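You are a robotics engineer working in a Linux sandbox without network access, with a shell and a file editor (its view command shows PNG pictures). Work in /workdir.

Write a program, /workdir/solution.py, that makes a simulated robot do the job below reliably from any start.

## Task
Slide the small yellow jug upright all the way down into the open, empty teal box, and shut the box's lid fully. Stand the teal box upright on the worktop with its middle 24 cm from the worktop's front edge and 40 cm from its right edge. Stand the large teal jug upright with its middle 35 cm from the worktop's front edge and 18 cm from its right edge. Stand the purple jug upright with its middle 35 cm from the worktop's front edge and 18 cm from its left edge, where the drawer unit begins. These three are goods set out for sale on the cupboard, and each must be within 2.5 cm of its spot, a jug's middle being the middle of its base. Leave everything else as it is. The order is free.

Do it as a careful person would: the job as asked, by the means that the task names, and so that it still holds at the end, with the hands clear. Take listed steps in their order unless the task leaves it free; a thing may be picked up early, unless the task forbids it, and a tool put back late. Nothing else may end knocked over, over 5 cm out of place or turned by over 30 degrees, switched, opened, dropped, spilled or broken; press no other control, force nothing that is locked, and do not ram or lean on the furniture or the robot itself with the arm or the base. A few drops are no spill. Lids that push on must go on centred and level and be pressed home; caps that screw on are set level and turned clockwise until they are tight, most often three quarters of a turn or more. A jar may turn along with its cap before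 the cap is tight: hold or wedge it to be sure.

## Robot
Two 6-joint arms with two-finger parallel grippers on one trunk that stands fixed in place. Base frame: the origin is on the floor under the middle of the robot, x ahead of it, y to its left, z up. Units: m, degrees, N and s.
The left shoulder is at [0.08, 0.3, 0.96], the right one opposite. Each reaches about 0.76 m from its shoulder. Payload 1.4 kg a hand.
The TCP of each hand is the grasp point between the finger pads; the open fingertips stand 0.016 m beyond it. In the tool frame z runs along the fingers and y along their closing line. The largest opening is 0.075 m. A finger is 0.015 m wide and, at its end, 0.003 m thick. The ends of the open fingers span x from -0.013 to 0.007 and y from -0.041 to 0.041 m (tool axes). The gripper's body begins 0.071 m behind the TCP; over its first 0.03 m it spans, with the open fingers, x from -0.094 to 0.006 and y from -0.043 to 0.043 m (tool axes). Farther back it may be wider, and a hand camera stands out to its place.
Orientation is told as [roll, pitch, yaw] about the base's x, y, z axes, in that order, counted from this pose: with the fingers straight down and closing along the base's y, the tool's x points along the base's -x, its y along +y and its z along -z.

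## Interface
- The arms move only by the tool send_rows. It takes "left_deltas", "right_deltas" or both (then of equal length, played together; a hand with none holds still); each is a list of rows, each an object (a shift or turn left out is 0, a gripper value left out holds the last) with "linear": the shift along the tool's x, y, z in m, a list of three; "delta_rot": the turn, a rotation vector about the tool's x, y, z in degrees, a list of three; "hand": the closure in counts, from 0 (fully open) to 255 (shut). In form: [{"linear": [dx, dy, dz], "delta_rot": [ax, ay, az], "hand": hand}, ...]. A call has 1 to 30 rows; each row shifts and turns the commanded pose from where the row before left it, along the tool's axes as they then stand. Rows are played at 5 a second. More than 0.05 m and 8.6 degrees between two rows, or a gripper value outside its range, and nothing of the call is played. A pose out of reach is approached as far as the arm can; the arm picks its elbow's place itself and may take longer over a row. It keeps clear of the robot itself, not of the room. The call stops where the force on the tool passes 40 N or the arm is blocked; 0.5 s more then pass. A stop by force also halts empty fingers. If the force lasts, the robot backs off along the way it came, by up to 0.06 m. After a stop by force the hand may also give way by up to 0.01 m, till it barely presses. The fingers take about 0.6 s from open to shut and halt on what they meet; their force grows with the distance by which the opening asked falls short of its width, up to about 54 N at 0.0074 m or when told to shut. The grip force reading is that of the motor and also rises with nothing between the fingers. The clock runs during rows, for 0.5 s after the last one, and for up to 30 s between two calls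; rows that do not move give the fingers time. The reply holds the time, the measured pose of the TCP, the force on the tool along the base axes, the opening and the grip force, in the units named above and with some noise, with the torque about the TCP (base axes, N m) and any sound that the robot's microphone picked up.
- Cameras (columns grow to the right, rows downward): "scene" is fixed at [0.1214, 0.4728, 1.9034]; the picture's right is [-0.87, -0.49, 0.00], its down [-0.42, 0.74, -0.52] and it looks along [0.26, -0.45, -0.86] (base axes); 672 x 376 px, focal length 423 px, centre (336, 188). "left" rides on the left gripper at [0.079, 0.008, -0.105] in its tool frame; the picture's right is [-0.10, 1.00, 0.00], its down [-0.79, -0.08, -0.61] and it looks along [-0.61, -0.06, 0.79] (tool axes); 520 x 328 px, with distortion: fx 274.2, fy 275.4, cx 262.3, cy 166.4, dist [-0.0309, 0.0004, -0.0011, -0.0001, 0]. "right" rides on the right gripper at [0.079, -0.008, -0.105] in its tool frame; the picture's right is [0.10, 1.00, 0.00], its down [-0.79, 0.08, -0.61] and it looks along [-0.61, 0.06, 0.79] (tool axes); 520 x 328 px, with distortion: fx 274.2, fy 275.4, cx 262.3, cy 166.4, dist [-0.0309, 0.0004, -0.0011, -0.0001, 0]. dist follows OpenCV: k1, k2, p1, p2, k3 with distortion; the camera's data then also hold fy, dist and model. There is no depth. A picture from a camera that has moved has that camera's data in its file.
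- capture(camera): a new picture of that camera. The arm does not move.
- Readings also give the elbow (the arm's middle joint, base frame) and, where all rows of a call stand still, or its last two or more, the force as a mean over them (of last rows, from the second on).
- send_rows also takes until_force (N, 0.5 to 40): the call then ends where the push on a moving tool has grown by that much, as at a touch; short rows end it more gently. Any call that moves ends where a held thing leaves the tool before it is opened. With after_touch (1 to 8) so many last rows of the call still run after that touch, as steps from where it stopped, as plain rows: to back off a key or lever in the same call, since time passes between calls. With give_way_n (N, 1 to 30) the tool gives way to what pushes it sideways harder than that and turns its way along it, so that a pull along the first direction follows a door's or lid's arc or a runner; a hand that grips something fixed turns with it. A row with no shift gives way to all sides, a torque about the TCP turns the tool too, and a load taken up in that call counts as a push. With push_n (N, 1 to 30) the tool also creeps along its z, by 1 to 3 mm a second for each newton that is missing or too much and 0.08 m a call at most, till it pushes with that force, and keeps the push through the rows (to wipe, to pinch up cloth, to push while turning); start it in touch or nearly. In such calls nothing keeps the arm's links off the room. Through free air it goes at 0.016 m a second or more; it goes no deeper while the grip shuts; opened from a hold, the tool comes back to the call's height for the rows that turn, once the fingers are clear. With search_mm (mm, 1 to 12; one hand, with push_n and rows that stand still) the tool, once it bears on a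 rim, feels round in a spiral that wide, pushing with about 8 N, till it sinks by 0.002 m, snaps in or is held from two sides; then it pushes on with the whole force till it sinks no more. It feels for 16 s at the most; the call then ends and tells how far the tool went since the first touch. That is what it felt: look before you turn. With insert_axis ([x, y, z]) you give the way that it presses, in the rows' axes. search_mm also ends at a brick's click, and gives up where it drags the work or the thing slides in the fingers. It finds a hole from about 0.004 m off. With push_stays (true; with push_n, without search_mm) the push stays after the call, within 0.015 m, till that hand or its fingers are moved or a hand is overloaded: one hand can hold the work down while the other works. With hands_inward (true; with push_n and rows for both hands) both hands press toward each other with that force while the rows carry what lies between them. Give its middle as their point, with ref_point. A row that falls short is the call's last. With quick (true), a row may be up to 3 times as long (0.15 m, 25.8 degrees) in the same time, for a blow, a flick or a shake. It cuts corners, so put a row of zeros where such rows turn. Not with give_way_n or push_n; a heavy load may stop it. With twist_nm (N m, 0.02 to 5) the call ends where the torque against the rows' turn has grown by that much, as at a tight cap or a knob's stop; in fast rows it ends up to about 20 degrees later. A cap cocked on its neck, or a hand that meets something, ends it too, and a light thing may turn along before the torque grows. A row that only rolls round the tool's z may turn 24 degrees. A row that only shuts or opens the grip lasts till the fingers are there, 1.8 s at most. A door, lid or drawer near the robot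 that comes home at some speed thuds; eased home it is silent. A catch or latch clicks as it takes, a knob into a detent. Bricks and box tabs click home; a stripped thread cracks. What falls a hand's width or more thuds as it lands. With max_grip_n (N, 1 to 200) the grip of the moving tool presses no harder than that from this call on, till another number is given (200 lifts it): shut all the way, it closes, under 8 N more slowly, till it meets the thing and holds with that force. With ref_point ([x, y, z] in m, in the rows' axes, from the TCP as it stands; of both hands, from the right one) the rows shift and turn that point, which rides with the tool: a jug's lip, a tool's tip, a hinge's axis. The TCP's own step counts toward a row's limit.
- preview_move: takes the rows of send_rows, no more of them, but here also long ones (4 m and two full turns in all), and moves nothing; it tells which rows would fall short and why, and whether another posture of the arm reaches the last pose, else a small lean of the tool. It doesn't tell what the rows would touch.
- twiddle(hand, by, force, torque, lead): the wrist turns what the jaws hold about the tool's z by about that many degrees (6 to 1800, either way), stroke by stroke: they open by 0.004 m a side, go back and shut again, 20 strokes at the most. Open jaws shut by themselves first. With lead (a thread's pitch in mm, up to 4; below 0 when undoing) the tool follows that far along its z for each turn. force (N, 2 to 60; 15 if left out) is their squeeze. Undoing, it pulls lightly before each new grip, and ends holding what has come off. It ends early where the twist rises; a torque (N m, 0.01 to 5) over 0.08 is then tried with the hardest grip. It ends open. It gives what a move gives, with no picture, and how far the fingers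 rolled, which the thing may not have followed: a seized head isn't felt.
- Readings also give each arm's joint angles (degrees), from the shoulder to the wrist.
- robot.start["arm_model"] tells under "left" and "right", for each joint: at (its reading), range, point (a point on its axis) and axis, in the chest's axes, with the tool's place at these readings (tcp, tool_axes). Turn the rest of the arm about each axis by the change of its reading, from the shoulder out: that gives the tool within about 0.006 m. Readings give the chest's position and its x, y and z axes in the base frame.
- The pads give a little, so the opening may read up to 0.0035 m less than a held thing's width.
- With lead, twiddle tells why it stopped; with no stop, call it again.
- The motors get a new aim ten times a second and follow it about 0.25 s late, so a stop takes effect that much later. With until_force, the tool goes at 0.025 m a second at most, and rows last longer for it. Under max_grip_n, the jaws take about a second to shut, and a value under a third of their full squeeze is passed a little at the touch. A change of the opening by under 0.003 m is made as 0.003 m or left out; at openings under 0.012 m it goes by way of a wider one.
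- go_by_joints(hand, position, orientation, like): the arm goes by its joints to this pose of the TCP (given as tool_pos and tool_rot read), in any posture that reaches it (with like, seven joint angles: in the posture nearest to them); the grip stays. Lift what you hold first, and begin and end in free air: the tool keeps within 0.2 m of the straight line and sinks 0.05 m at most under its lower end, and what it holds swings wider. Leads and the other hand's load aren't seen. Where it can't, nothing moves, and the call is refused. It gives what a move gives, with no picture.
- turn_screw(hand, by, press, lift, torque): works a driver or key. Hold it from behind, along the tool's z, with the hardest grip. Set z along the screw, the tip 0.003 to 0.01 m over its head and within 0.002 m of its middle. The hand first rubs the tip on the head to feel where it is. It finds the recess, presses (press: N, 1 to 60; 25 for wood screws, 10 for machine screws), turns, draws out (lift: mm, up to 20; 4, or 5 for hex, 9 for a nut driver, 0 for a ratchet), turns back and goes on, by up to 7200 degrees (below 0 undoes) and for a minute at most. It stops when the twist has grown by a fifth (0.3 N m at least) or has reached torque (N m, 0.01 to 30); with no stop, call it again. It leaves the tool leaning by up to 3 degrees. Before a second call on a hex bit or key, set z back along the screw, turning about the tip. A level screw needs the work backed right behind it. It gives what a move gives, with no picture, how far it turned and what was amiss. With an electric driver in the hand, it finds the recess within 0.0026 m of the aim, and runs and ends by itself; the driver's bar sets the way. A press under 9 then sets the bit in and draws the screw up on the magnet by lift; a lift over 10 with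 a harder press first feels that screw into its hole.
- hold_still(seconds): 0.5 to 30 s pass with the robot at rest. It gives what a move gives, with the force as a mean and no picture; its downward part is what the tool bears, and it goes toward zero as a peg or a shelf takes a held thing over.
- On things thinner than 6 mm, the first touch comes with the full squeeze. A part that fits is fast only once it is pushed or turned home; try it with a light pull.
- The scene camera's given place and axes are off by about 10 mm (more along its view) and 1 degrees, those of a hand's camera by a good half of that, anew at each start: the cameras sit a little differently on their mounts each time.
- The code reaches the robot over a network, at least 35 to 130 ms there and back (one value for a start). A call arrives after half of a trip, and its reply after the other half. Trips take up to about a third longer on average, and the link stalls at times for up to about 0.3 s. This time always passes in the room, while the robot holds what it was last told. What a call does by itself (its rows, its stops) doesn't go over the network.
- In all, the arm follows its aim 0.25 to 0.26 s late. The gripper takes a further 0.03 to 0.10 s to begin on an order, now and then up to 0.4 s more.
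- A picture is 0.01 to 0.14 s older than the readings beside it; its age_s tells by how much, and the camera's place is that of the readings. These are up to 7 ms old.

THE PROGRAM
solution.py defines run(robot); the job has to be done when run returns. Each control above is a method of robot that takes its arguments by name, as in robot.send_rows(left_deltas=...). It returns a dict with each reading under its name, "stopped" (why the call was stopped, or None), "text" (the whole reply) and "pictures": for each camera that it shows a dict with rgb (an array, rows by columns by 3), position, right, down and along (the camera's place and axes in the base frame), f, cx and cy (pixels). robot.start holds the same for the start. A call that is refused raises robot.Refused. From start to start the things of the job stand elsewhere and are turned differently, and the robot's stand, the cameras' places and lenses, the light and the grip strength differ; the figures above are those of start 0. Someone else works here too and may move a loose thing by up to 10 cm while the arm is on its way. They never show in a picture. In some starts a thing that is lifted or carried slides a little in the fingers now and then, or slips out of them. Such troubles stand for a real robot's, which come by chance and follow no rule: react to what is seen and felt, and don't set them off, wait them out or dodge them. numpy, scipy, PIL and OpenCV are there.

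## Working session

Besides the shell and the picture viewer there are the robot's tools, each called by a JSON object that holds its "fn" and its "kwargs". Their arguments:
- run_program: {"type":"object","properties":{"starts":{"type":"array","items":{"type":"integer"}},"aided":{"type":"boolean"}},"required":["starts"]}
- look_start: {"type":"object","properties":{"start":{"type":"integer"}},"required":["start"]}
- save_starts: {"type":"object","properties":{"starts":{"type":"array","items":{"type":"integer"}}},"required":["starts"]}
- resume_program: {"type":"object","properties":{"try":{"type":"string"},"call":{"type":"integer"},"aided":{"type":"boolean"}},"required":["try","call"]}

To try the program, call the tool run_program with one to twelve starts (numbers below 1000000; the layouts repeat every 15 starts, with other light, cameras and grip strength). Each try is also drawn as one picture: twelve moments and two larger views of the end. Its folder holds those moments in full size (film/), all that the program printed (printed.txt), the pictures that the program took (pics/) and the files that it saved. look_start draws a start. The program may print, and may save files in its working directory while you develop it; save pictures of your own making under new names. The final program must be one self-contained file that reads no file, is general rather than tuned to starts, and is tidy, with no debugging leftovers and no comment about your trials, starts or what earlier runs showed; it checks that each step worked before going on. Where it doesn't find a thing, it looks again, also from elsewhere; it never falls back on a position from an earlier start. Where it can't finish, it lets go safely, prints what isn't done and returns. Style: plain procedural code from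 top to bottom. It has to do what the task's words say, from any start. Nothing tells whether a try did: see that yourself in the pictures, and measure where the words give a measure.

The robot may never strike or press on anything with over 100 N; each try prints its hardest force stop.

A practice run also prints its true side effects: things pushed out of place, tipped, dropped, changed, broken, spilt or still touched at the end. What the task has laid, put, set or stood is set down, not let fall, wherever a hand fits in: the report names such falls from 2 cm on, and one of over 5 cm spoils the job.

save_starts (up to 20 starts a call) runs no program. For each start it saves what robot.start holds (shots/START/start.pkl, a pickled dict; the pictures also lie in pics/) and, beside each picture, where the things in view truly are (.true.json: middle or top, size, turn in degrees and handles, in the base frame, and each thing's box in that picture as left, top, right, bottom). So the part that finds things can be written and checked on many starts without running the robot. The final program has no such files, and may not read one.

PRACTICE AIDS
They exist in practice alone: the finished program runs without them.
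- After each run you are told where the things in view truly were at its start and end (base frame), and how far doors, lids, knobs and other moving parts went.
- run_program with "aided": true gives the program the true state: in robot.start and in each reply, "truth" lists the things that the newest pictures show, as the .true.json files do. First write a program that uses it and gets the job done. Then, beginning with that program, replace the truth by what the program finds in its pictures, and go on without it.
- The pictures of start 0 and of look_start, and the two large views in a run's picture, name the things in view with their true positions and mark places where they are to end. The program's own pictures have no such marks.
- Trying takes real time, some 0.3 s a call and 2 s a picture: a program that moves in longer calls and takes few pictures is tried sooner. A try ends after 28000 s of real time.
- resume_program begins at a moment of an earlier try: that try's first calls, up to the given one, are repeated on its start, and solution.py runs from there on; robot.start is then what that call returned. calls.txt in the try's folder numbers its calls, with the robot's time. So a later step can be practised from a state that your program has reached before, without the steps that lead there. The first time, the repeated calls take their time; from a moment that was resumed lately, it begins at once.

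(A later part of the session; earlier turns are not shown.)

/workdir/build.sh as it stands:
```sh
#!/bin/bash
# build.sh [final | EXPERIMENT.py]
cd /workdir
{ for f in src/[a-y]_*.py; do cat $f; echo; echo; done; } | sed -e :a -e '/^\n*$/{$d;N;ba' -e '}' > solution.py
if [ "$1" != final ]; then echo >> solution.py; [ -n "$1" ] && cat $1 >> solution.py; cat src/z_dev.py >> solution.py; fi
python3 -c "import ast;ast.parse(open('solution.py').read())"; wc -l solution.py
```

```bash
cd /workdir; cat src/e_task.py
```

```text
# ---------------------------------------------------------------- taking hold of things
# The large jugs are too heavy to hang from their handles, so they are slid by them. The yellow jug is taken by its
# lid, the box by its left wall. For each: the fingers' opening before, the gap when it is held, and the lift.
OPENING = {"teal": 0.075, "purple": 0.075, "yellow": 0.075, "box": 0.03}
HELD_GAP = {"teal": (0.007, 0.018), "purple": (0.007, 0.018), "yellow": (0.056, 0.068), "box": (0.001, 0.006)}
LIFT = {"teal": -0.002, "purple": -0.002, "yellow": 0.012, "box": 0.008}
TILTS = {"teal": (55, 48, 62, 40), "purple": (55, 62, 48, 40), "yellow": (45, 55, 35, 63), "box": (58, 65, 50, 40, 30)}


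def grip_pose(name, heading, tilt):
    """The pose in which a hand takes hold of a thing; only the yellow jug leaves the heading free."""
    middle, facing = place_of(name)
    if name == "box":
        return pose_of(middle + about(2, facing) @ [-0.015, BOX_W - 0.001, BOX_H - 0.008], facing, tilt)
    radius, height, _ = JUGS[name]
    if name == "yellow":
        return shifted(pose_of(middle + (height - 0.001) * UP, heading, tilt), ahead=-0.003)
    return pose_of(middle + (radius + 0.021) * direction(facing) + 0.468 * height * UP, wrap(facing + 180), tilt)


def short_of(name, pose):
    """Where a hand stands just before it takes hold of a thing, and just after it has let go."""
    return shifted(pose, up=0.035, along=-0.015) if name == "box" else shifted(pose, along=-0.045)


def discomfort(gaps, room):
    """The cost of poses that are tight or near the end of the arm's reach; infinite where they can't be taken."""
    return np.where((gaps > 0.004) & (room > 4), 2 * ramp(gaps, 0.03, 0) ** 2 + 1.5 * ramp(room, 22, 0) ** 2, np.inf)


def grip_cost(hand, name, grip):
    return discomfort(*leeway(hand, np.array([grip, short_of(name, grip)]), name, OPENING[name])).max()


def off_handle(heading):
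    """The angle between a heading and the line through the yellow jug's handle."""
    return np.abs(wrap(2 * (place_of("yellow")[1] - heading))) / 2


def holds(hand, name):
    return HELD_GAP[name][0] < finger_gap(hand) < HELD_GAP[name][1]


def check_hold(hand, name):
    if not holds(hand, name):
        raise Trouble(f"the {LABELS[name]} is not in the {hand} hand")


def look_before(hand, name, grip):
    """Bring a hand near a thing and look whether it still stands where it did."""
    if finger_gap(hand) < 0.07:
        set_fingers(hand, 0.075)
    before = place_of(name)[0]
    go(hand, vantage(hand, name, 0.11, grip[3] - 12 * (name == "box"), 0.33 if name == "box" else 0.28), within=0.02)
    if name not in look(hand) and name not in look("scene"):
        world["lost"] = True
        raise Trouble(f"the {LABELS[name]} is not to be seen")
    if np.linalg.norm(place_of(name)[0] - before) > 0.015:
        raise Trouble(f"the {LABELS[name]} has been moved")


def take_hold(hand, name, grip):
    """Reach for a thing, look once more, and shut the fingers on it."""
    look_before(hand, name, grip)
    grip = grip_pose(name, *grip[3:])
    if OPENING[name] < 0.07:
        set_fingers(hand, OPENING[name])
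    go(hand, short_of(name, grip), 0.12)
    if name not in look(hand) and name not in look("scene"):
        raise Trouble(f"the {LABELS[name]} is not to be seen from close by")
    planned, grip = grip, grip_pose(name, *grip[3:])
    if np.linalg.norm(grip[:3] - planned[:3]) > 0.015 or grip_cost(hand, name, grip) == np.inf:
        raise Trouble(f"the {LABELS[name]} has been moved")
    settle(hand, short_of(name, grip), 0.003)
    drive(hand, [grip], 0.05)
    settle(hand, grip, 0.002)
    world["taken"] = pose_now(hand)
    set_fingers(hand, 0)
    note_hold(hand, name)
    check_hold(hand, name)
    if LIFT[name] > 0:
        drive(hand, [shifted(grip, up=LIFT[name])], 0.04)
        settle(hand, shifted(grip, up=LIFT[name]), 0.003)
        check_hold(hand, name)


def let_go(hand, name):
    """Set a held thing down where it is, open the fingers and draw back."""
    if LIFT[name] > 0 and holds(hand, name):
        pose = pose_now(hand)
        drive(hand, [shifted(pose, up=world["taken"][2] - 0.002 - pose[2])], 0.03, ahead=0)
    relax(hand)
    set_fingers(hand, OPENING[name])
    del world["held"][name]
    set_place(name, *place_of(name), 0.005)
    drive(hand, [short_of(name, pose_now(hand))], 0.07)


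# ---------------------------------------------------------------- moving things over the worktop
def heading_cost(name, headings):
    """The box is to stand lengthwise, the large jugs with their handles in front, the yellow one in line with the box."""
    if name == "box":
        return np.where(np.abs(headings) < 32, ((headings - 3) / 14) ** 2, np.inf)
    if name == "yellow":
        return np.abs(wrap(2 * (headings - 10))) / 40 + 0.3 * (np.abs(headings) < 90)
    return (wrap(headings - 180) / 30) ** 2


def plan_move(name, places, tries=4):
    """The best way to take a thing to one of these places (x, y, cost): cost, hand, grip and path; or None."""
    middle, facing = place_of(name)
    headings = [h for h in range(-80, 81, 10) if off_handle(h) < 62] if name == "yellow" else [0]
    row, spin = lattice(np.arange(len(places)), np.arange(-130, 131, 10 if name == "yellow" else 5)).T
    goals, base = places[row.astype(int), :2], places[row.astype(int), 2] + heading_cost(name, wrap(facing + spin))
    chosen = np.argsort(base + np.abs(spin) / 300)[:400]
    goals, spin, base = goals[chosen], spin[chosen], (base + np.abs(spin) / 300)[chosen]
    options = []
    for hand in SIDE:
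        for heading in headings:
            for rank, tilt in enumerate(TILTS[name]):
                grip = grip_pose(name, heading, tilt)
                cost = grip_cost(hand, name, grip) + 0.15 * rank
                if cost == np.inf:
                    continue
                ends = np.tile(shifted(grip, up=LIFT[name]), (len(spin), 1))
                ends[:, :2], ends[:, 3] = goals + (about(2, spin) @ (grip[:3] - middle))[:, :2], grip[3] + spin
                hold = hand, *hold_at(name, grip[:3], tool_axes(*grip[3:]))
                world["held"][name] = hold
                costs = cost + base + discomfort(*leeway(hand, ends, gap=OPENING[name]))
                costs += np.where(leeway(hand, short_of(name, ends))[1] > 2, 0, np.inf)
                del world["held"][name]
                if costs.min() < np.inf:
                    options.append((costs.min(), hold, grip, ends[costs.argmin()]))
    for cost, hold, grip, end in sorted(options, key=lambda option: option[0])[:tries]:
        world["held"][name] = hold
        path = route(hold[0], shifted(grip, up=LIFT[name]), end, level=True, gap=HELD_GAP[name][1])
        del world["held"][name]
        if path:
            return cost, hold[0], grip, path
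    return None


def places_aside(other, name, places):
    """Places (x, y, cost) near by for one thing, from which it lets another be taken to the given places."""
    middle, facing = place_of(other)
    found, state = [], world["x"][SLOT[other]]
    grid = place_of("top")[0] + lattice(np.arange(0.065, 0.35, 0.03), np.linspace(0.06, WIDTH - 0.06, 24), [0])
    costs = 8 * np.linalg.norm(grid - middle, axis=1) + 0.3
    if other in ("teal", "purple"):
        for needed in (spot_of("box")[:2], loading_place()):
            costs += 2 * ramp(np.linalg.norm(grid[:, :2] - needed, axis=1), 0.2, 0.12)
        grid, costs = np.vstack([grid, spot_of(other)]), np.r_[costs, -1]
    points, sizes = thing_balls(other)
    for thing in others(other):
        gaps = (distance_to(thing, grid[:, None] + points @ about(2, facing).T) - sizes).min(1)
        costs += np.where(gaps > 0.02, ramp(gaps, 0.04, 0.02), np.inf)
    for k in np.argsort(costs)[:np.isfinite(costs).sum()]:
        state[:2] = grid[k, :2]
        plan = plan_move(name, places, 1)
        if plan:
            found.append([*grid[k, :2], costs[k] + 2 * plan[0]])
        if len(found) == 12:
            break
    state[:2] = middle[:2]
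    return np.array(found)


def make_way(name, places, spare):
    """Move aside a thing that keeps the named one from being taken to these places."""
    rest = sorted(others(name), key=lambda other: np.linalg.norm(place_of(other)[0] - place_of(name)[0]))
    for ignored, other in [([], other) for other in rest] + [(rest[1:], other) for other in rest[:1]]:
        world["known"] -= {other, *ignored}
        blocks = plan_move(name, places, 2) is not None
        world["known"].add(other)
        aside = places_aside(other, name, places) if blocks else []
        world["known"] |= set(ignored)
        if len(aside):
            return move(other, aside, spare - 1)
    raise Trouble(f"the {LABELS[name]} is out of reach")


def move(name, places, spare=2):
    """Take a thing to the best of these places (x, y, cost), first moving aside what is in the way."""
    plan = plan_move(name, places)
    for _ in range(spare):
        if not plan:
            make_way(name, places, spare)
            plan = plan_move(name, places)
    if not plan:
        raise Trouble(f"there is no way to move the {LABELS[name]}")
    _, hand, grip, path = plan
    offset = hold_at(name, grip[:3], tool_axes(*grip[3:]))[0]
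    goal = path[-1][:3] + tool_axes(*path[-1][3:]) @ offset
    take_hold(hand, name, grip)
    path[-1][:2] = (goal - tool_axes(*path[-1][3:]) @ world["held"][name][1])[:2]
    arrived = drive(hand, path, 0.09 if name == "yellow" else 0.07)
    check_hold(hand, name)
    for _ in range(2):
        miss = (goal - place_of(name)[0])[:2]
        if arrived and np.linalg.norm(miss) > 0.004:
            drive(hand, [pose_now(hand) + np.r_[miss, 0, 0, 0]], 0.04)
    let_go(hand, name)
    go_home(hand)
    if name not in look(hand, "scene") and name not in look(OTHER[hand]):
        world["lost"] = True
        raise Trouble(f"the {LABELS[name]} is not to be seen where it was set down")


def spot_of(name):
    return place_of("top")[0] + [*SPOTS[name], 0]


def miss_of(name):
    return np.linalg.norm((place_of(name)[0] - spot_of(name))[:2])


def set_out(name):
    """Stand a thing on its spot."""
    if miss_of(name) > NEAR_ENOUGH:
        move(name, np.array([[*spot_of(name)[:2], 0]]))
    if miss_of(name) > NEAR_ENOUGH:
        raise Trouble(f"the {LABELS[name]} is {100 * miss_of(name):.1f} cm from its spot")


# ---------------------------------------------------------------- packing
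def pose_in_box(height, lean):
    """The pose that holds the yellow jug, leaning by this much, with its lowest point so far over the worktop and
    all of it that is under the rim or about to be in the middle of the box."""
    _, offset, turned = world["held"]["yellow"]
    middle, facing = place_of("box")
    radius = JUGS["yellow"][0]
    outer = handle_line("yellow")
    points = np.vstack([radius * direction(np.arange(0, 360, 15)), outer + [0.006, 0, 0]])
    tilt = np.degrees(np.arctan2(-turned[0, 2], -turned[2, 2])) + lean
    points = (offset + points @ turned.T) @ tool_axes(0, tilt).T
    lift = height - points[:, 2].min()
    inside = points[points[:, 2] + lift < max(BOX_H + 0.035, height + 0.03), 0]
    local = [-(inside.min() + inside.max()) / 2, -points[:24, 1].mean(), lift]
    return pose_of(middle + about(2, facing) @ local, facing, tilt)


def way_into_box(lean):
    """Over the rim, the arm reaches only with flat fingers, and these fit into the box only when steep: so the jug
    goes in leaning a little, and is righted on the way down."""
    return np.array([pose_in_box(height, angle) for height, angle in
                     ((BOX_H + 0.014, lean), (BOX_H - 0.025, lean), (0.135, lean / 2), (0.1, 0), (0.05, 0), (0.006, -8))])


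def plan_packing():
    """The best way for the right hand to put the yellow jug into the box as they stand: grip and lean; or None."""
    options = []
    for heading in (h for h in range(-40, 61, 5) if off_handle(h) < 18):
        for tilt in (38, 42, 46, 50, 54):
            grip = grip_pose("yellow", heading, tilt)
            cost = grip_cost("right", "yellow", grip) + off_handle(heading) / 15 + tilt / 12
            world["held"]["yellow"] = "right", *hold_at("yellow", grip[:3], tool_axes(*grip[3:]))
            for lean in (4, 7, 10, 13):
                room = filled("right", way_into_box(lean), 0.063)[2].min()
                options.append((cost + discomfort(1.0, room) * 2 + (lean / 11) ** 2, grip, lean))
            del world["held"]["yellow"]
    best = min(options, key=lambda option: option[0], default=[np.inf])
    return best[1:] if best[0] < np.inf else None


def loading_place():
    """Near the front edge, where both hands reach the box."""
    return np.array([max(place_of("top")[0][0] + 0.085, 0.44), -0.125])


def set_up_packing():
    """Stand the yellow jug at the front right, in line with the box, and the box beside it."""
    front, right, _ = place_of("top")[0]
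    x, y = loading_place()
    stands = lattice([x, x + 0.025, x + 0.05], np.arange(y - 0.215, max(right + 0.058, y - 0.3), -0.02), [0])
    stands = np.vstack([stands, [x, right + 0.06, 1]])
    stands[:, 2] += 8 * np.linalg.norm(stands[:, :2] - [x, y - 0.255], axis=1)
    for _ in range(4):
        middle, facing = place_of("box")
        if np.linalg.norm(stands[:, :2] - place_of("yellow")[0][:2], axis=1).min() > 0.025 or off_handle(15) > 32:
            move("yellow", stands)
        elif np.linalg.norm(middle[:2] - [x, y]) > 0.02 or abs(facing - 3) > 12:
            move("box", np.array([[x, y, 0], [x, y + 0.012, 0.5]]))
        elif plan_packing():
            return
        else:
            move("yellow", stands)
    if not plan_packing():
        raise Trouble("the yellow jug and the box could not be lined up")


def line_up(lean):
    """Bring the held jug over the middle of the box, by the pictures."""
    for _ in range(4):
        seen = look("left", "right", "scene")
        check_hold("right", "yellow")
        if not {"yellow", "box"} <= seen:
            raise Trouble("the jug and the box are not both to be seen")
        goal = way_into_box(lean)[0]
        miss = np.abs((goal - pose_now("right"))[:3] @ about(2, goal[3]))
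        if miss[0] > 0.04 or miss[1] > 0.02:
            raise Trouble("the box has been moved")
        for _ in range(4):
            if np.all(np.abs((goal - pose_now("right"))[:3] @ about(2, goal[3])) < [0.007, 0.0012, 0.006]):
                break
            drive("right", [goal], 0.04)
        if miss[1] < 0.004:
            return


def pack():
    """Slide the yellow jug down into the box."""
    set_up_packing()
    go("left", vantage("left", "box", 0.15, -48, 0.38), within=0.02)
    if "box" not in look("left") or not find_lid(world["views"]) or world["lid"] < 100:
        raise Trouble("the box is not seen to stand open")
    plan = plan_packing()
    if not plan:
        raise Trouble("the box has been moved")
    grip, lean = plan
    take_hold("right", "yellow", grip)
    look("right", "left")
    go("right", shifted(way_into_box(lean)[0], up=0.006), 0.11, within=0.008)
    for _ in range(3):
        line_up(lean)
        way, carrying = way_into_box(lean), strain("right")
        drive("right", [way[1]], 0.03)
        check_hold("right", "yellow")
        if pose_now("right")[2] < way[1][2] + 0.011:
            break
        drive("right", [way[0]], 0.04, ahead=carrying)
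    else:
        raise Trouble("the jug does not go in past the box's rim")
    drive("right", way[2:5], 0.05)
    if pose_now("right")[2] > way[4][2] + 0.012:
        raise Trouble("the jug sticks in the box")
    drive("right", way[5:], 0.03)
    relax("right")
    set_fingers("right", 0.07)
    del world["held"]["yellow"]
    world["known"].remove("yellow")
    world["packed"] = True
    drive("right", [shifted(pose_now("right"), up=0.045, along=-0.01)], 0.05)
    set_place("box", *place_of("box"), 0.005)
    for hand in SIDE:
        go_home(hand)
    if "box" not in look("right", "scene"):
        world["lost"] = True
        raise Trouble("the box is not seen to stand")


# ---------------------------------------------------------------- shutting the lid
def pose_on_lid(angle, heading, tilt, along=-0.04, out=0.07, off=0.014):
    """Shut fingers on the lid's outer face, so far along the hinge and out from it, when the lid has this angle."""
    middle, facing = place_of("box")
    return pose_of(middle + about(2, facing) @ (HINGE + lid_axes(angle) @ [along, out, off]), facing + heading, tilt)


def way_of_lid(heading, tilt):
    """The fingers come from behind the lid, swing it over, and end on its free edge."""
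    first = shifted(pose_on_lid(world["lid"], heading, tilt, off=0.04), along=-0.025)
    swing = [pose_on_lid(angle, heading, tilt) for angle in np.linspace(world["lid"], min(world["lid"], 15), 8)]
    return np.array([first, *swing, pose_on_lid(0, heading, tilt, -0.025, 0.08)])


def shut_lid():
    """Swing the lid over and press it home."""
    options = []
    for hand in SIDE:
        for heading, tilt in lattice([15, 5, 25, -10, 35], [55, 60, 65, 70, 45]):
            way = way_of_lid(heading, tilt)
            cost = discomfort(*leeway(hand, way[0], gap=0))
            world["known"].remove("box")
            cost += discomfort(*leeway(hand, way, gap=0)).max() + abs(heading - 15) / 30 + abs(tilt - 55) / 30
            world["known"].add("box")
            options.append((cost, hand, heading, tilt))
    cost, hand, heading, tilt = min(options)
    if cost == np.inf:
        raise Trouble("the box's lid is out of reach")
    look_before(hand, "box", way_of_lid(heading, tilt)[0])
    set_fingers(hand, 0, 15)
    way = way_of_lid(heading, tilt)
    go(hand, way[0], 0.12)
    drive(hand, way[1:], 0.06)
    drive(hand, [shifted(way[-1], up=-0.035)], 0.025, ahead=0)
    drive(hand, [shifted(way[-1], up=0.04)], 0.05, ahead=0)
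    world["lid"] = 0
    set_fingers(hand, 0.075)
    go(hand, vantage(hand, "box", 0.16, way[-1][3], 0.3), within=0.02)
    seen = "box" in look(hand, "scene") and find_lid(world["views"])
    go_home(hand)
    if not seen or world["lid"] > 3:
        raise Trouble("the box's lid is not seen to be shut")


# ---------------------------------------------------------------- the job
def recover():
    """Set down what is held, bring the hands home, and look again."""
    for name, (hand, _, _) in list(world["held"].items()):
        if holds(hand, name) and pose_now(hand)[2] > world["taken"][2] + 0.03:
            if distance_to("box", place_of(name)[0] + 0.02 * UP) < 0.01:
                drive(hand, [way_into_box(10)[0]], 0.05)
            go(hand, shifted(world["taken"], up=LIFT[name]), 0.1)
        let_go(hand, name)
    for hand in SIDE:
        if finger_gap(hand) < 0.07:
            set_fingers(hand, 0.075)
        go_home(hand)
    wanted = set(THINGS) - ({"yellow"} if world["packed"] else set())
    if world.pop("lost", False) or not wanted <= look("scene", "left", "right"):
        survey()


def attempt(step, needs, *arguments, tries=4):
    """Do a step, and after any trouble look again and try anew; tells whether it worked."""
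    for _ in range(tries):
        try:
            if world.pop("troubled", False):
                recover()
            for name in set(needs) - world["known"]:
                raise Trouble(f"the {LABELS[name]} was not found")
            step(*arguments)
            return True
        except (Trouble, world["robot"].Refused) as trouble:
            print(f"Trouble: {trouble}.")
            world["troubled"] = True
    return False


def run(robot):
    begin(robot)
    attempt(survey, [])
    attempt(set_out, ["teal"], "teal")
    if attempt(pack, ["yellow", "box"]):
        attempt(set_out, ["box"], "box")
        attempt(shut_lid, ["box"])
    attempt(set_out, ["purple"], "purple")
    print({name: round(miss_of(name), 3) for name in SPOTS}, world["lid"])
```

```bash
cd /workdir; ./build.sh
```

```text
1568 solution.py
```

{"fn": "run_program", "kwargs": {"starts": [2], "aided": true}}

```text
start 2: the program ran to its end; ended at 273 s after 185 calls; force stops 0; side effects: none; picture: runs/014_start2/film.png
truly, at the start (base frame, m): small vacuum jug middle [0.552, -0.159, 0.945], turned 60.0 degrees; small jug box middle [0.589, 0.091, 0.966], turned -180.0 degrees; small jug box lid middle [0.589, 0.003, 1.103], turned to 133.6 degrees (shut 0.0, open 170.0); large vacuum jug middle [0.474, -0.399, 0.972], turned -180.0 degrees; medium vacuum jug middle [0.495, 0.299, 0.957], turned -180.0 degrees; medium jug lid middle [0.511, 0.299, 1.04], turned 180.0 degrees; large jug lid middle [0.49, -0.399, 1.07], turned 180.0 degrees; small jug lid middle [0.544, -0.173, 1.015], turned 60.0 degrees; right store cupboard door middle [0.397, -0.249, 0.491], turned to 0.0 degrees (shut 0.0, open 108.0); left store cupboard door middle [0.397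, 0.149, 0.491], turned to 0.0 degrees (shut 0.0, open 108.0)
truly, at the end (base frame, m): small jug box middle [0.606, -0.055, 0.966], turned -180.0 degrees; small jug box lid middle [0.606, -0.054, 1.061], turned to -0.0 degrees (shut 0.0, open 170.0); large vacuum jug middle [0.7, -0.275, 0.972], turned -172.0 degrees; medium vacuum jug middle [0.7, 0.175, 0.957], turned -179.0 degrees
truly, parts that move: small jug box lid turns from 0 (shut) to 170 (open) degrees: 133.6 at the start, -0 to 170 on the way, -0 at the end; right store cupboard door turns from 0 (shut) to 108 (open) degrees: 0 at the start, 0 to 0 on the way, 0 at the end; left store cupboard door turns from 0 (shut) to 108 (open) degrees: 0 at the start, 0 to 0 on the way, 0 at the end
Trouble: the teal jug was not found.
Trouble: the box is not seen to stand open.
{'teal': np.float64(0.004), 'box': np.float64(0.005), 'purple': np.float64(0.007)} 0.0
```

View /workdir/runs/014_start2/film.png

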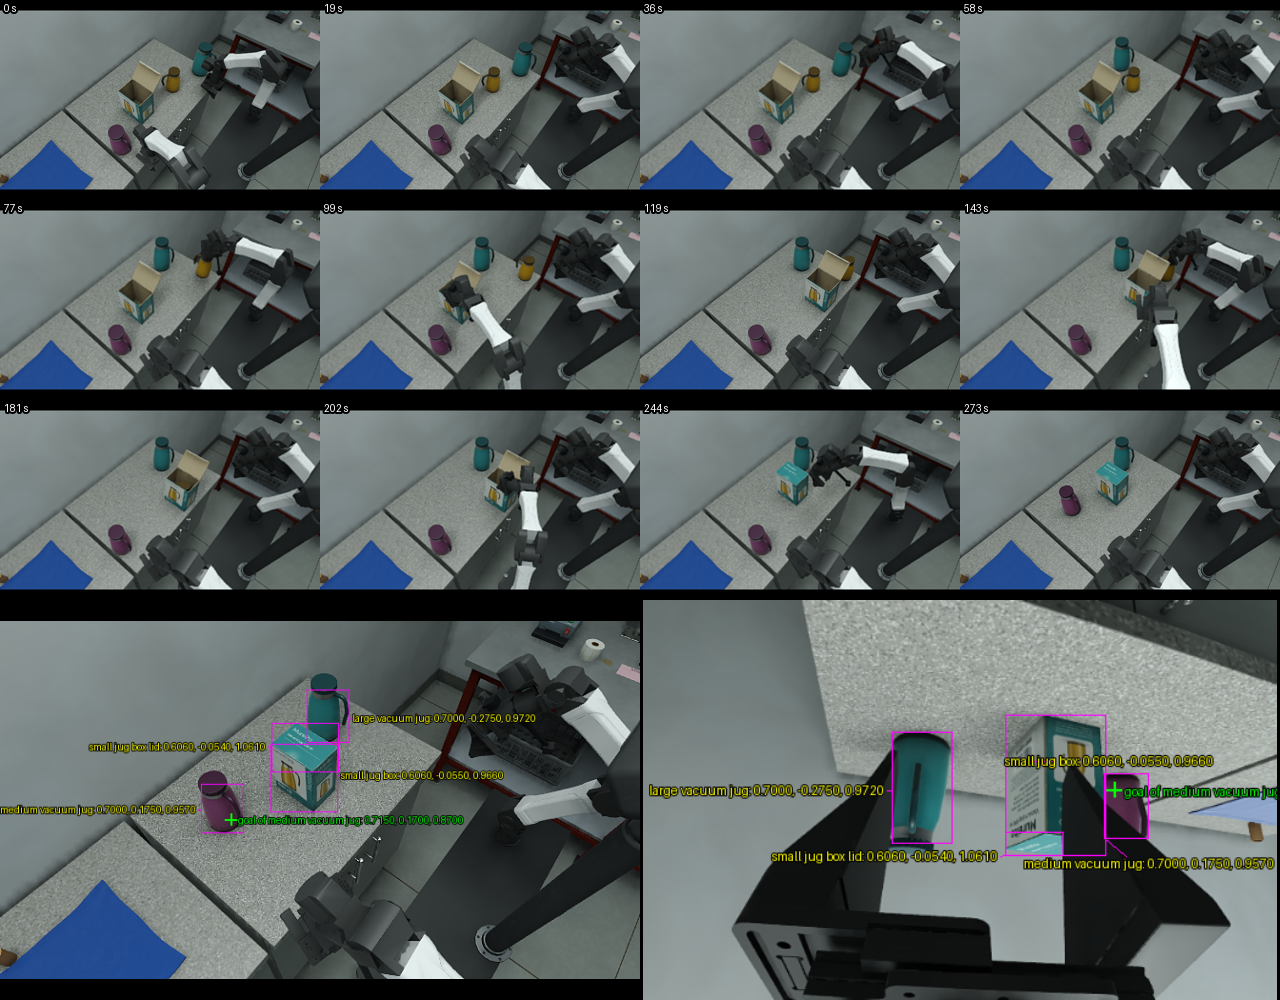

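```bash
cd /workdir; cat runs/014_start2/log.txt | cut -c1-230
```

```text
  #2 t2 l6 (0.240,0.299,0.997,0.1,11.2) F0,-1,-2 g75.0/0  S0.6,-0.7,-0.2,0.1,0.4,0.6
  #3 t4 l7 (0.240,0.201,1.082,-29.9,27.6) F-2,1,-4 g75.0/0  S0.5,-0.2,-0.1,0.1,0.5,0.6
  #5 t6 l5 (0.257,0.173,1.150,-25.2,41.3) F-2,-2,0 g75.0/0  S0.2,-0.1,0.2,-1.0,0.2,0.2
  #7 t7 l6 (0.245,0.299,1.123,-12.1,34.4) F1,-1,2 g75.0/0  S0.8,0.0,0.3,0.3,0.6,0.5
  #10 t9 r6 (0.240,-0.300,0.996,-0.2,11.6) F0,1,-3 g75.0/0  S0.4,-0.2,-0.7,0.5,0.2,0.2
  #11 t11 r7 (0.239,-0.200,1.082,30.0,27.3) F-1,-1,-3 g75.0/0  S0.3,0.1,-0.4,0.2,0.3,0.1
  #13 t13 r5 (0.257,-0.170,1.150,25.5,41.3) F-0,-3,-3 g75.0/0  S-0.1,-0.0,-0.0,-0.8,0.3,0.1
  #15 t15 r6 (0.245,-0.302,1.124,11.3,34.4) F-0,3,-2 g75.0/0  S-0.2,0.0,0.3,0.5,-0.4,-0.3
LOOK 8 s te79/84 pu73/78 ye84/89 bo100/91 | te(0.507,-0.411,0.870,-180,t0) pu(0.519,0.295,0.870,-180,t0) ye(0.559,-0.182,0.870,-180,t0) bo(0.599,0.086,0.870,1,t0) T:ye(0.544,-0.173,0.870,60,t0) T:pu(0.511,0.299,0.870,-180,t0) T:te
LOOK 8 l te27/59 ye72/85 bo69/84 | te(0.501,-0.406,0.870,-180,t0) pu(0.512,0.301,0.870,-180,t0) ye(0.553,-0.176,0.870,-180,t0) bo(0.592,0.092,0.870,1,t0)
LOOK 8 r te67/88 ye85/90 bo60/97 | te(0.499,-0.398,0.870,-180,t0) pu(0.512,0.306,0.870,-180,t0) ye(0.551,-0.170,0.870,-180,t0) bo(0.592,0.097,0.870,1,t0)
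LOOK 8 l te44/69 pu60/81 ye49/100 bo76/85 | te(0.495,-0.399,0.870,-180,t0) pu(0.507,0.306,0.870,-180,t0) bo(0.587,0.098,0.870,1,t0)
LOOK 8 r pu67/82 ye71/88 bo90/89 | te(0.499,-0.397,0.870,-180,t0)
LOOK 8 l pu73/81 ye46/68 bo59/95 |
LOOK 8 r ye32/97 bo79/98 |
LOOK 8 s to93/97 | te(0.494,-0.399,0.870,-180,t0) ye(0.547,-0.171,0.870,-180,t0)
LOOK 8 l to39/100 | pu(0.509,0.302,0.870,-180,t0)
LOOK 8 r to24/100 |
LOOK 8 l to28/90 | bo(0.589,0.094,0.870,1,t0)
LOOK 8 r to36/100 |
LOOK 8 l to38/93 |
LOOK 8 r to43/100 |
LOOK 9 s to95/90 |
LOOK 10 l to53/77 |
LOOK 11 r to28/41 |
  #23 t21 l5 (0.237,0.203,1.080,-30.0,26.5) F1,1,2 g75.0/0  S0.1,0.4,0.4,-0.6,-0.0,0.2
  #25 t23 l5 (0.261,0.170,1.144,-25.2,40.9) F-2,1,-5 g75.0/0  S-0.2,-0.0,-0.6,-0.3,-0.4,-0.2
  #27 t25 l6 (0.243,0.300,1.125,-12.1,34.1) F0,-3,-1 g75.0/0  S0.7,-0.0,0.2,0.4,0.6,0.1
  #30 t27 r6 (0.235,-0.200,1.081,30.3,26.3) F1,-2,3 g75.0/0  S-0.2,0.2,0.5,-0.6,0.1,-0.2
  #32 t28 r5 (0.261,-0.171,1.146,25.1,41.2) F3,-2,2 g75.0/0  S0.4,0.0,-0.2,-0.6,0.8,0.3
  #34 t30 r6 (0.245,-0.301,1.123,11.6,34.2) F0,3,-1 g75.0/0  S-0.1,0.2,-0.1,0.8,-0.3,-0.2
LOOK 20 s te79/84 pu75/80 ye81/86 bo110/92 to95/100 |
LOOK 20 l te24/100 pu61/75 ye75/80 bo73/86 to31/100 |
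LOOK 20 r te60/83 pu48/87 ye79/84 bo58/92 to24/100 |
LOOK 20 l te76/81 pu55/81 ye60/95 bo73/86 to37/100 |
LOOK 20 r pu69/80 ye77/90 bo91/89 to37/103 |
LOOK 20 l pu79/84 ye44/75 bo63/95 to44/96 |
LOOK 20 r te24/100 ye27/96 bo80/99 to45/100 |
  #37 t36 r8 (0.352,-0.397,1.042,0.6,41.3) F1,-1,3 g75.0/0  S-0.6,0.3,0.4,-0.4,-0.4,0.1
LOOK 21 r te75/86 ye75/85 | ye(0.545,-0.173,0.870,63,t0)
  #39 t38 r6 (0.373,-0.403,0.985,-0.1,61.1) F3,-2,2 g75.0/0  S-0.0,-0.6,1.0,-1.2,-0.1,0.7
  #40 t39 r1 (0.374,-0.401,0.987,-0.2,62.2) F4,-3,3 g75.0/0  S0.1,-0.6,0.7,-0.6,-0.1,0.4
LOOK 22 r te68/83 ye72/86 |
  #42 t41 r7 (0.407,-0.396,0.963,0.0,61.9) F-4,0,-1 g75.0/0  S0.1,0.4,-0.7,-0.5,0.1,0.1
  #43 t42 r1 (0.414,-0.400,0.966,0.2,62.0) F-4,1,-1 g75.0/0  S0.2,0.1,-0.4,-0.5,0.4,0.1
  #44 t44 r6 (0.415,-0.400,0.967,0.2,62.1) F-3,1,-0 g11.8/51  S0.2,0.0,-0.2,-0.6,0.5,0.1
  #45 t49 r21 (0.636,-0.286,0.967,8.9,62.0) F-7,-1,-1 g11.8/51  S0.5,0.9,-0.8,-0.8,-0.4,-0.0
  #46 t50 r1 (0.640,-0.281,0.967,8.9,62.1) F-7,-2,0 g11.8/51  S0.6,0.7,-0.6,-0.7,-0.4,0.2
  #47 t51 r1 (0.640,-0.282,0.968,8.8,62.1) F5,-1,1 g11.8/51  S0.1,0.1,0.0,-0.1,0.0,0.1
  #48 t52 r3 (0.640,-0.281,0.967,8.8,62.1) F1,-0,0 g75.0/0  S-0.0,0.0,-0.0,0.0,-0.2,0.0
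  #49 t54 r6 (0.605,-0.285,0.986,8.8,62.3) F5,1,-0 g75.0/0  S-0.2,-1.0,0.5,0.7,-0.2,-0.3
  #50 t58 r14 (0.234,-0.300,1.116,12.0,32.6) F-0,2,-2 g75.0/0  S-0.2,0.3,-0.9,0.5,-0.3,-0.3
LOOK 23 r te58/84 pu50/76 ye84/89 bo49/100 to53/106 | te(0.716,-0.272,0.870,-171,t0) T:te(0.716,-0.273,0.870,-172,t0)
LOOK 24 s te81/89 pu74/79 ye83/88 bo111/92 to92/97 |
  #53 t61 r9 (0.406,-0.197,1.043,10.6,41.2) F-2,-2,-1 g75.0/0  S0.1,0.3,-0.1,-1.0,0.4,0.4
LOOK 25 r te39/100 ye75/80 bo52/93 to19/100 |
  #55 t64 r7 (0.510,-0.176,1.052,9.7,45.5) F-4,0,-2 g75.0/0  S-0.2,0.5,-0.4,-0.4,0.1,-0.2
LOOK 26 r te43/81 ye36/61 to14/100 |
  #57 t65 r1 (0.511,-0.178,1.052,9.6,45.3) F-7,-2,-5 g75.0/0  S-0.2,0.3,-0.1,-0.2,-0.2,-0.4
  #58 t67 r7 (0.538,-0.174,1.019,9.8,44.8) F-4,-1,-0 g75.0/0  S-0.2,0.8,-0.8,-0.3,-0.3,-0.5
  #59 t68 r1 (0.541,-0.173,1.018,10.1,44.9) F-6,-2,-3 g75.0/0  S-0.2,0.8,-1.0,-0.1,-0.3,-0.4
  #60 t70 r6 (0.542,-0.172,1.018,10.2,44.9) F-1,-0,0 g62.6/51  S-0.1,0.4,-0.3,-0.4,-0.2,-0.3
  #61 t71 r4 (0.539,-0.174,1.020,10.2,43.6) F-5,-1,-4 g62.6/51  S-0.0,-0.1,-1.5,-0.2,-0.1,0.0
  #62 t72 r1 (0.535,-0.174,1.021,10.3,42.7) F4,0,-2 g62.6/50  S-0.0,-0.7,-1.6,-1.7,0.0,0.3
  #63 t72 r1 (0.538,-0.173,1.023,10.1,43.2) F3,1,-3 g62.6/50  S0.0,-1.3,-1.6,-2.8,0.2,0.3
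  #64 t73 r1 (0.541,-0.172,1.027,9.8,44.4) F1,-0,-6 g62.6/51  S0.1,-1.9,-1.4,-3.0,0.3,0.1
  #65 t77 r18 (0.453,-0.375,1.040,-38.8,46.3) F5,1,-1 g62.6/51  S-0.3,-1.6,-0.6,-2.2,1.2,0.5
  #66 t79 r4 (0.441,-0.382,1.042,-39.7,46.7) F8,2,1 g62.6/50  S-0.3,-1.4,-0.4,-2.4,0.5,-0.1
  #67 t80 r1 (0.441,-0.378,1.042,-39.3,46.5) F-0,-2,-4 g62.6/51  S0.2,-1.0,-0.9,-2.2,1.1,0.4
  #68 t82 r7 (0.439,-0.377,1.018,-38.9,45.8) F3,-0,5 g62.6/51  S-0.1,0.1,0.8,-1.6,0.4,0.2
  #69 t82 r1 (0.438,-0.377,1.018,-38.9,45.7) F0,0,1 g62.6/51  S0.0,-0.0,0.1,-0.1,0.0,0.1
  #70 t84 r3 (0.438,-0.376,1.018,-38.9,45.7) F-1,-1,-1 g75.0/0  S-0.0,-0.0,0.1,-0.2,0.0,0.0
  #71 t85 r6 (0.414,-0.357,1.044,-38.7,45.2) F-0,-1,-2 g75.0/0  S0.3,-0.4,-0.6,0.5,0.5,0.3
  #72 t88 r10 (0.239,-0.302,1.121,11.2,33.2) F1,1,1 g75.0/0  S0.6,-0.1,-0.6,0.6,0.0,0.0
LOOK 27 r te69/84 pu46/88 ye72/86 bo59/94 to33/100 | ye(0.441,-0.378,0.870,11,t0) T:ye(0.439,-0.378,0.870,11,t0) T:yl(0.440,-0.378,1.015,11,t0)
LOOK 28 s te85/93 pu73/78 ye85/90 bo100/91 to85/97 |
  #75 t92 l10 (0.404,0.135,1.055,-11.7,40.9) F-1,2,-2 g75.0/0  S-0.3,0.2,-0.3,-0.6,-0.5,-0.4
LOOK 29 l te50/89 pu29/69 bo44/90 to17/100 |
  #77 t94 l3 (0.406,0.134,1.055,-11.4,41.0) F-2,2,-2 g29.6/0  S-0.1,0.1,-0.1,-0.5,-0.1,-0.0
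  #78 t97 l11 (0.558,0.146,1.095,0.3,58.2) F-0,1,0 g29.6/0  S-0.1,0.7,-0.8,-0.2,-0.1,-0.3
LOOK 30 l bo22/100 |
  #80 t99 l7 (0.575,0.141,1.058,0.3,58.9) F0,-0,2 g29.6/0  S0.2,0.5,0.4,-0.2,0.1,-0.2
  #81 t100 l1 (0.573,0.145,1.050,0.5,57.8) F0,-0,0 g29.6/0  S0.0,0.2,0.6,-0.3,0.0,0.0
  #82 t102 l6 (0.573,0.145,1.050,0.5,57.9) F1,-1,2 g2.5/51  S0.1,0.2,0.4,0.0,0.1,-0.1
  #83 t104 l4 (0.571,0.145,1.052,0.4,57.2) F-4,2,-3 g2.5/51  S0.1,0.0,-0.7,0.3,0.1,0.0
  #84 t104 l1 (0.569,0.147,1.055,0.4,56.6) F-7,3,-5 g2.5/52  S-0.0,-0.2,-0.5,-1.2,-0.0,-0.0
  #85 t105 l1 (0.572,0.145,1.059,0.2,57.8) F1,-0,1 g2.5/52  S-0.0,-0.2,-0.3,-1.5,-0.1,-0.2
  #86 t110 l21 (0.434,-0.075,1.061,-0.1,57.9) F-2,6,-4 g2.5/51  S-0.2,0.2,-0.7,-0.8,-0.9,-0.6
  #87 t112 l5 (0.434,-0.075,1.052,-0.2,57.9) F4,-6,6 g2.5/51  S-0.1,-0.2,1.1,-0.8,-0.1,-0.1
  #88 t112 l1 (0.434,-0.074,1.052,-0.1,57.8) F-3,5,-4 g2.5/51  S0.0,-0.0,0.0,-0.1,0.1,0.0
  #89 t114 l3 (0.434,-0.074,1.052,-0.2,57.8) F-2,4,-2 g29.4/0  S-0.0,0.1,-0.1,0.0,-0.0,-0.1
  #90 t115 l6 (0.422,-0.074,1.096,-0.5,58.0) F-3,7,-5 g29.4/0  S-0.2,0.7,-0.9,0.8,-0.3,-0.5
  #91 t119 l15 (0.240,0.299,1.120,-11.6,32.1) F0,-1,-2 g29.4/0  S0.4,-0.1,-0.3,0.3,0.2,0.3
LOOK 31 l te49/69 pu55/90 bo77/84 to42/108 | bo(0.451,-0.124,0.870,0,t0) T:bo(0.452,-0.125,0.870,-1,t0) T:lid=130.8
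LOOK 32 s te89/95 pu75/80 ye46/96 bo82/78 to78/95 |
  #94 t123 l11 (0.295,0.053,1.112,-47.5,41.5) F-2,4,-4 g29.4/0  S-0.0,0.1,-0.3,-0.5,0.4,0.3
LOOK 33 l ye54/78 bo65/90 to28/100 |
  #97 t125 l3 (0.296,0.053,1.112,-47.5,41.5) F-1,3,-4 g75.0/0  S0.0,-0.0,-0.1,-0.4,0.5,0.3
  #98 t127 l11 (0.243,0.300,1.120,-12.7,33.4) F0,-2,-3 g75.0/0  S-0.0,-0.2,-0.2,0.2,0.1,-0.4
LOOK 34 s te87/93 pu75/80 ye45/96 bo82/78 to77/95 |
LOOK 35 l pu58/74 bo78/86 to32/103 |
LOOK 36 r te67/87 pu48/86 ye73/90 bo64/89 to36/100 |
  #102 t131 l11 (0.292,0.051,1.112,-47.4,41.8) F-2,4,-5 g75.0/0  S-0.1,0.5,-0.8,-0.1,0.2,0.3
LOOK 37 l te31/67 ye33/94 bo85/83 to26/100 |
  #104 t134 r7 (0.303,-0.399,1.044,10.2,41.6) F2,0,4 g75.0/0  S-0.3,0.1,0.4,-0.6,-0.4,-0.3
LOOK 38 r te66/93 ye73/82 bo35/88 to24/100 |
  #106 t136 r7 (0.401,-0.385,1.048,10.4,54.5) F-2,-1,2 g75.0/0  S-0.1,0.3,0.6,-0.6,0.0,0.0
LOOK 39 r te47/85 ye39/70 to22/100 |
  #108 t139 r7 (0.435,-0.380,1.019,10.2,54.1) F-1,-1,2 g75.0/0  S0.2,0.3,0.4,-0.4,0.4,0.4
  #109 t140 r6 (0.435,-0.379,1.019,10.1,54.1) F-1,-0,2 g62.8/50  S0.2,0.4,0.3,-0.4,0.4,0.2
  #110 t142 r4 (0.433,-0.379,1.020,9.6,52.6) F-4,1,-5 g62.8/51  S0.2,0.0,-0.9,-0.2,0.1,0.1
  #111 t143 r1 (0.430,-0.378,1.022,9.8,51.8) F-4,1,-8 g62.8/51  S0.2,-0.4,-1.3,-1.9,-0.3,0.2
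  #112 t144 r1 (0.431,-0.378,1.024,9.9,52.1) F-2,0,-6 g62.8/51  S0.2,-0.7,-1.4,-3.5,-0.6,0.4
  #113 t144 r1 (0.436,-0.379,1.029,9.8,53.5) F-2,-0,-6 g62.8/50  S0.1,-1.0,-1.2,-3.8,-0.8,0.3
LOOK 40 r ye46/92 to22/100 | ye(0.439,-0.377,0.880,12,t0) T:ye(0.439,-0.378,0.878,11,t1) T:yl(0.440,-0.378,1.025,11,t1)
LOOK 41 l te31/65 ye28/88 bo84/82 to25/96 | ye(0.434,-0.377,0.876,12,t3)
  #116 t157 r30 (0.416,-0.112,1.240,4.1,60.2) F5,4,6 g62.8/50 
  #117 t158 r2 (0.430,-0.123,1.240,1.6,60.1) F-3,0,-6 g62.8/51  S-0.1,-1.1,0.3,-4.5,0.8,0.0
  #118 t159 r1 (0.434,-0.127,1.232,0.7,59.4) F2,2,1 g62.8/51  S0.1,-1.1,-0.1,-3.9,1.7,0.1
LOOK 42 l te24/69 ye40/85 bo83/84 to30/100 | ye(0.451,-0.124,1.084,3,t4) T:ye(0.446,-0.122,1.080,3,t5) T:yl(0.439,-0.122,1.229,3,t5)
LOOK 43 r ye40/80 |
LOOK 44 s te87/93 pu74/79 bo36/50 to70/96 |
  #122 t162 r4 (0.436,-0.129,1.229,-0.0,58.4) F-2,-1,-5 g62.8/50  S-0.1,-0.0,-1.5,-2.4,0.9,0.6
  #123 t162 r1 (0.438,-0.127,1.224,-0.1,56.8) F-6,-4,-13 g62.8/51  S-0.0,-0.8,-0.4,-3.1,0.9,0.3
  #124 t165 r9 (0.438,-0.126,1.180,0.0,56.1) F3,3,1 g62.8/50  S-0.1,-1.7,-0.2,-3.8,0.8,-0.0
  #125 t168 r14 (0.432,-0.127,1.070,0.0,53.5) F2,4,0 g62.8/51  S-0.3,-1.7,-0.3,-3.5,0.5,-0.0
  #126 t171 r11 (0.447,-0.127,1.044,0.4,47.7) F-5,-2,-4 g62.8/50  S-0.2,0.0,-0.4,-2.2,0.5,0.3
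  #127 t172 r1 (0.447,-0.126,1.044,0.6,47.6) F2,0,-0 g62.8/51  S-0.1,-0.1,0.1,-0.2,-0.0,0.1
  #128 t173 r3 (0.447,-0.127,1.046,0.7,47.7) F-2,-1,-1 g66.8/0  S-0.1,-0.0,0.4,-0.3,0.0,0.2
  #129 t176 r8 (0.439,-0.128,1.097,0.9,47.7) F-2,-2,-4 g69.7/0  S0.2,0.5,-0.4,0.2,0.7,0.4
  #130 t178 l11 (0.243,0.299,1.121,-12.4,32.8) F1,-2,-2 g75.0/0  S0.7,-0.3,-0.0,0.0,0.6,0.5
  #131 t181 r11 (0.243,-0.302,1.121,11.2,32.6) F1,2,3 g69.7/0  S0.2,-0.5,0.7,0.1,-0.1,-0.0
LOOK 45 r te61/86 pu46/88 bo60/82 to53/102 | T:ye(0.439,-0.124,0.873,3,t0) T:bo(0.456,-0.126,0.870,0,t0) T:yl(0.439,-0.124,1.018,3,t0) T:lid=133.2
LOOK 46 s te87/93 pu74/79 bo84/80 to80/95 |
  #134 t186 l14 (0.276,-0.086,1.060,-11.6,41.6) F-1,9,-6 g75.0/0  S-0.1,0.1,0.1,-0.1,-0.3,-0.1
LOOK 47 l bo38/93 to42/102 |
  #136 t187 l3 (0.278,-0.087,1.058,-11.5,41.7) F0,-2,2 g30.4/0  S-0.1,0.3,-0.6,0.6,-0.3,-0.2
  #137 t190 l11 (0.422,-0.075,1.094,-0.4,64.9) F-2,3,-0 g30.4/0  S0.1,0.9,-1.2,0.9,-0.6,-0.6
LOOK 48 l bo22/100 |
  #139 t192 l1 (0.425,-0.074,1.094,0.4,64.9) F-2,4,-2 g30.4/0  S0.1,0.7,-0.8,0.4,-0.5,-0.3
  #140 t194 l7 (0.440,-0.074,1.059,0.9,65.4) F-1,-1,2 g30.4/0  S0.1,0.3,1.0,-0.9,0.1,0.4
  #141 t194 l1 (0.439,-0.075,1.049,0.1,65.1) F-1,0,1 g30.4/0  S0.1,0.0,0.8,-0.5,0.3,0.2
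  #142 t195 l1 (0.439,-0.075,1.049,0.1,65.1) F-1,2,-0 g30.4/0  S0.1,-0.2,0.5,-0.0,0.5,-0.1
  #143 t196 l1 (0.439,-0.076,1.048,-0.3,64.8) F1,-2,1 g30.4/0  S0.1,-0.5,0.1,0.6,0.1,-0.3
  #144 t198 l6 (0.439,-0.075,1.048,0.1,64.9) F-0,-1,1 g2.5/51  S0.1,-0.5,0.0,0.5,0.5,0.1
  #145 t199 l4 (0.436,-0.072,1.053,-0.0,63.8) F-1,3,-4 g2.5/51  S0.1,-0.6,-0.4,-0.7,0.1,0.3
  #146 t200 l1 (0.437,-0.072,1.053,-0.2,63.9) F-4,7,-7 g2.5/51  S0.0,-0.8,-0.7,-1.8,-0.3,0.2
  #147 t201 l1 (0.437,-0.072,1.054,-0.3,64.0) F1,-6,0 g2.5/51  S-0.1,-1.1,-0.8,-3.0,-0.8,-0.1
  #148 t202 l1 (0.436,-0.073,1.055,-0.3,64.1) F-2,5,-5 g2.5/51  S0.0,-1.4,-0.7,-4.2,-1.1,-0.4
  #149 t205 l15 (0.584,0.002,1.054,0.6,64.2) F-6,5,-9 g2.5/51  S0.4,-1.6,-1.0,-4.9,-0.3,-0.7
  #150 t206 l1 (0.589,-0.001,1.055,0.4,64.0) F0,-0,-3 g2.5/51  S0.3,-1.4,-1.0,-4.5,-0.2,-1.5
  #151 t208 l4 (0.590,-0.003,1.049,0.6,64.5) F4,-4,3 g2.5/51  S0.1,-0.6,1.1,-0.0,0.5,-0.1
  #152 t208 l1 (0.590,-0.003,1.048,0.5,64.5) F-2,2,-2 g2.5/52  S0.0,0.0,-0.1,0.1,-0.1,-0.1
  #153 t210 l3 (0.590,-0.004,1.049,0.5,64.5) F-4,3,-2 g30.4/0  S0.1,-0.1,0.1,-0.0,-0.0,-0.1
  #154 t212 l6 (0.578,-0.004,1.087,0.3,64.4) F0,0,-2 g30.4/0  S-0.0,-0.1,-0.6,0.6,-0.2,-0.4
  #155 t216 l16 (0.240,0.299,1.119,-11.7,32.7) F1,-2,0 g30.4/0  S0.9,-0.1,-0.8,0.7,0.6,0.4
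LOOK 49 l te23/100 pu57/89 bo75/87 to48/104 | bo(0.605,-0.055,0.870,1,t0) T:ye(0.590,-0.055,0.873,3,t0) T:bo(0.606,-0.055,0.870,0,t0) T:yl(0.590,-0.055,1.018,3,t0) T:lid=131.0
LOOK 50 s te24/86 pu74/79 bo113/94 to93/97 |
  #158 t218 r3 (0.242,-0.302,1.122,11.4,32.7) F1,0,1 g74.8/0  S0.2,-0.4,0.7,-0.1,-0.0,0.1
  #159 t221 r11 (0.414,-0.071,1.055,4.5,41.2) F1,-1,0 g74.8/0  S0.1,0.7,-0.6,-0.4,0.5,0.1
LOOK 51 r te57/70 bo59/94 to25/100 |
  #161 t228 r6 (0.417,-0.070,1.056,4.3,41.6) F-2,-2,-1 g0.0/0  S0.1,0.4,-0.2,-0.2,0.3,0.1
  #162 t230 r11 (0.545,-0.189,1.098,15.3,70.1) F-4,0,-0 g0.0/0  S-0.3,0.2,0.9,-1.1,-0.4,-0.3
  #163 t231 r1 (0.545,-0.191,1.093,15.7,70.0) F3,0,3 g0.0/0  S-0.3,0.1,0.8,-0.8,-0.5,-0.4
  #164 t236 r20 (0.580,-0.030,1.085,16.5,71.2) F-4,-3,-1 g0.0/0  S0.2,1.2,-0.1,0.4,0.5,0.3
  #165 t239 r11 (0.585,-0.025,1.074,16.0,74.9) F4,2,5 g0.0/0  thud S0.2,1.4,0.9,2.8,0.3,0.3
  #166 t240 r7 (0.578,-0.029,1.120,15.9,70.5) F-6,-4,-6 g0.0/0  S0.2,0.8,-0.8,0.6,0.2,0.2
  #167 t242 r3 (0.578,-0.028,1.120,15.8,70.4) F-4,-3,-2 g74.5/0  S0.0,0.5,-0.3,0.2,-0.0,0.2
  #168 t244 r7 (0.456,-0.093,1.090,15.7,41.1) F3,2,1 g74.5/0  S-0.5,-0.8,0.1,0.1,-0.6,0.0
LOOK 52 r te50/60 bo38/97 to19/100 | T:lid=-0.0
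LOOK 53 s te79/94 pu75/80 bo73/94 to81/94 |
  #171 t248 r11 (0.239,-0.300,1.126,11.5,34.2) F1,2,2 g74.5/0  S-0.5,-0.2,0.9,-0.0,-0.7,-0.6
  #172 t249 l3 (0.240,0.299,1.120,-11.6,32.9) F0,-0,-2 g75.0/0  S0.9,0.0,-0.7,0.7,0.7,0.5
  #173 t251 l7 (0.370,0.304,1.048,-0.0,42.4) F-1,1,2 g75.0/0  S-0.2,0.3,0.4,-0.2,-0.3,-0.1
LOOK 54 l pu62/73 bo31/84 |
  #175 t254 l7 (0.397,0.299,0.972,0.0,61.4) F0,2,5 g75.0/0  S0.3,-0.0,0.8,-0.9,0.3,0.0
LOOK 55 l pu70/82 |
  #177 t256 l7 (0.433,0.301,0.946,0.1,61.2) F-3,-1,-1 g75.0/0  S0.3,-0.1,-0.1,-0.7,0.4,-0.0
  #178 t257 l1 (0.437,0.301,0.952,0.1,62.3) F-3,-1,-2 g75.0/0  S0.4,-0.2,-0.3,-0.1,0.6,0.0
  #179 t259 l6 (0.437,0.301,0.952,0.1,62.4) F-2,-1,-0 g11.8/51  S0.3,-0.2,-0.3,0.0,0.5,-0.0
  #180 t264 l20 (0.641,0.176,0.951,0.2,61.7) F-6,2,1 g11.8/51  S-0.3,0.1,-0.5,-0.5,0.2,-0.2
  #181 t264 l1 (0.642,0.173,0.951,0.6,61.7) F-4,2,-0 g11.8/51  S-0.4,0.2,-0.6,-0.5,0.5,-0.3
  #182 t265 l1 (0.643,0.175,0.951,0.7,61.6) F-1,1,0 g11.8/51  S-0.1,0.0,0.1,-0.2,-0.0,0.0
  #183 t267 l3 (0.643,0.174,0.951,0.7,61.6) F-4,2,-1 g75.0/0  S-0.1,0.0,0.1,-0.2,-0.0,0.0
  #184 t269 l6 (0.605,0.173,0.966,0.4,61.0) F6,-0,0 g75.0/0  S-0.1,-1.1,0.6,-0.2,-0.2,-0.3
  #185 t272 l15 (0.240,0.299,1.118,-11.5,33.4) F0,-1,-2 g75.0/0  S0.9,-0.3,-0.5,0.7,0.7,0.9
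LOOK 56 l te23/92 pu78/83 bo45/88 to53/102 | pu(0.717,0.176,0.870,-179,t0) T:pu(0.716,0.175,0.870,-179,t0)
LOOK 57 s te80/95 pu81/86 bo73/94 to94/95 |
real 330.70258021354675
```

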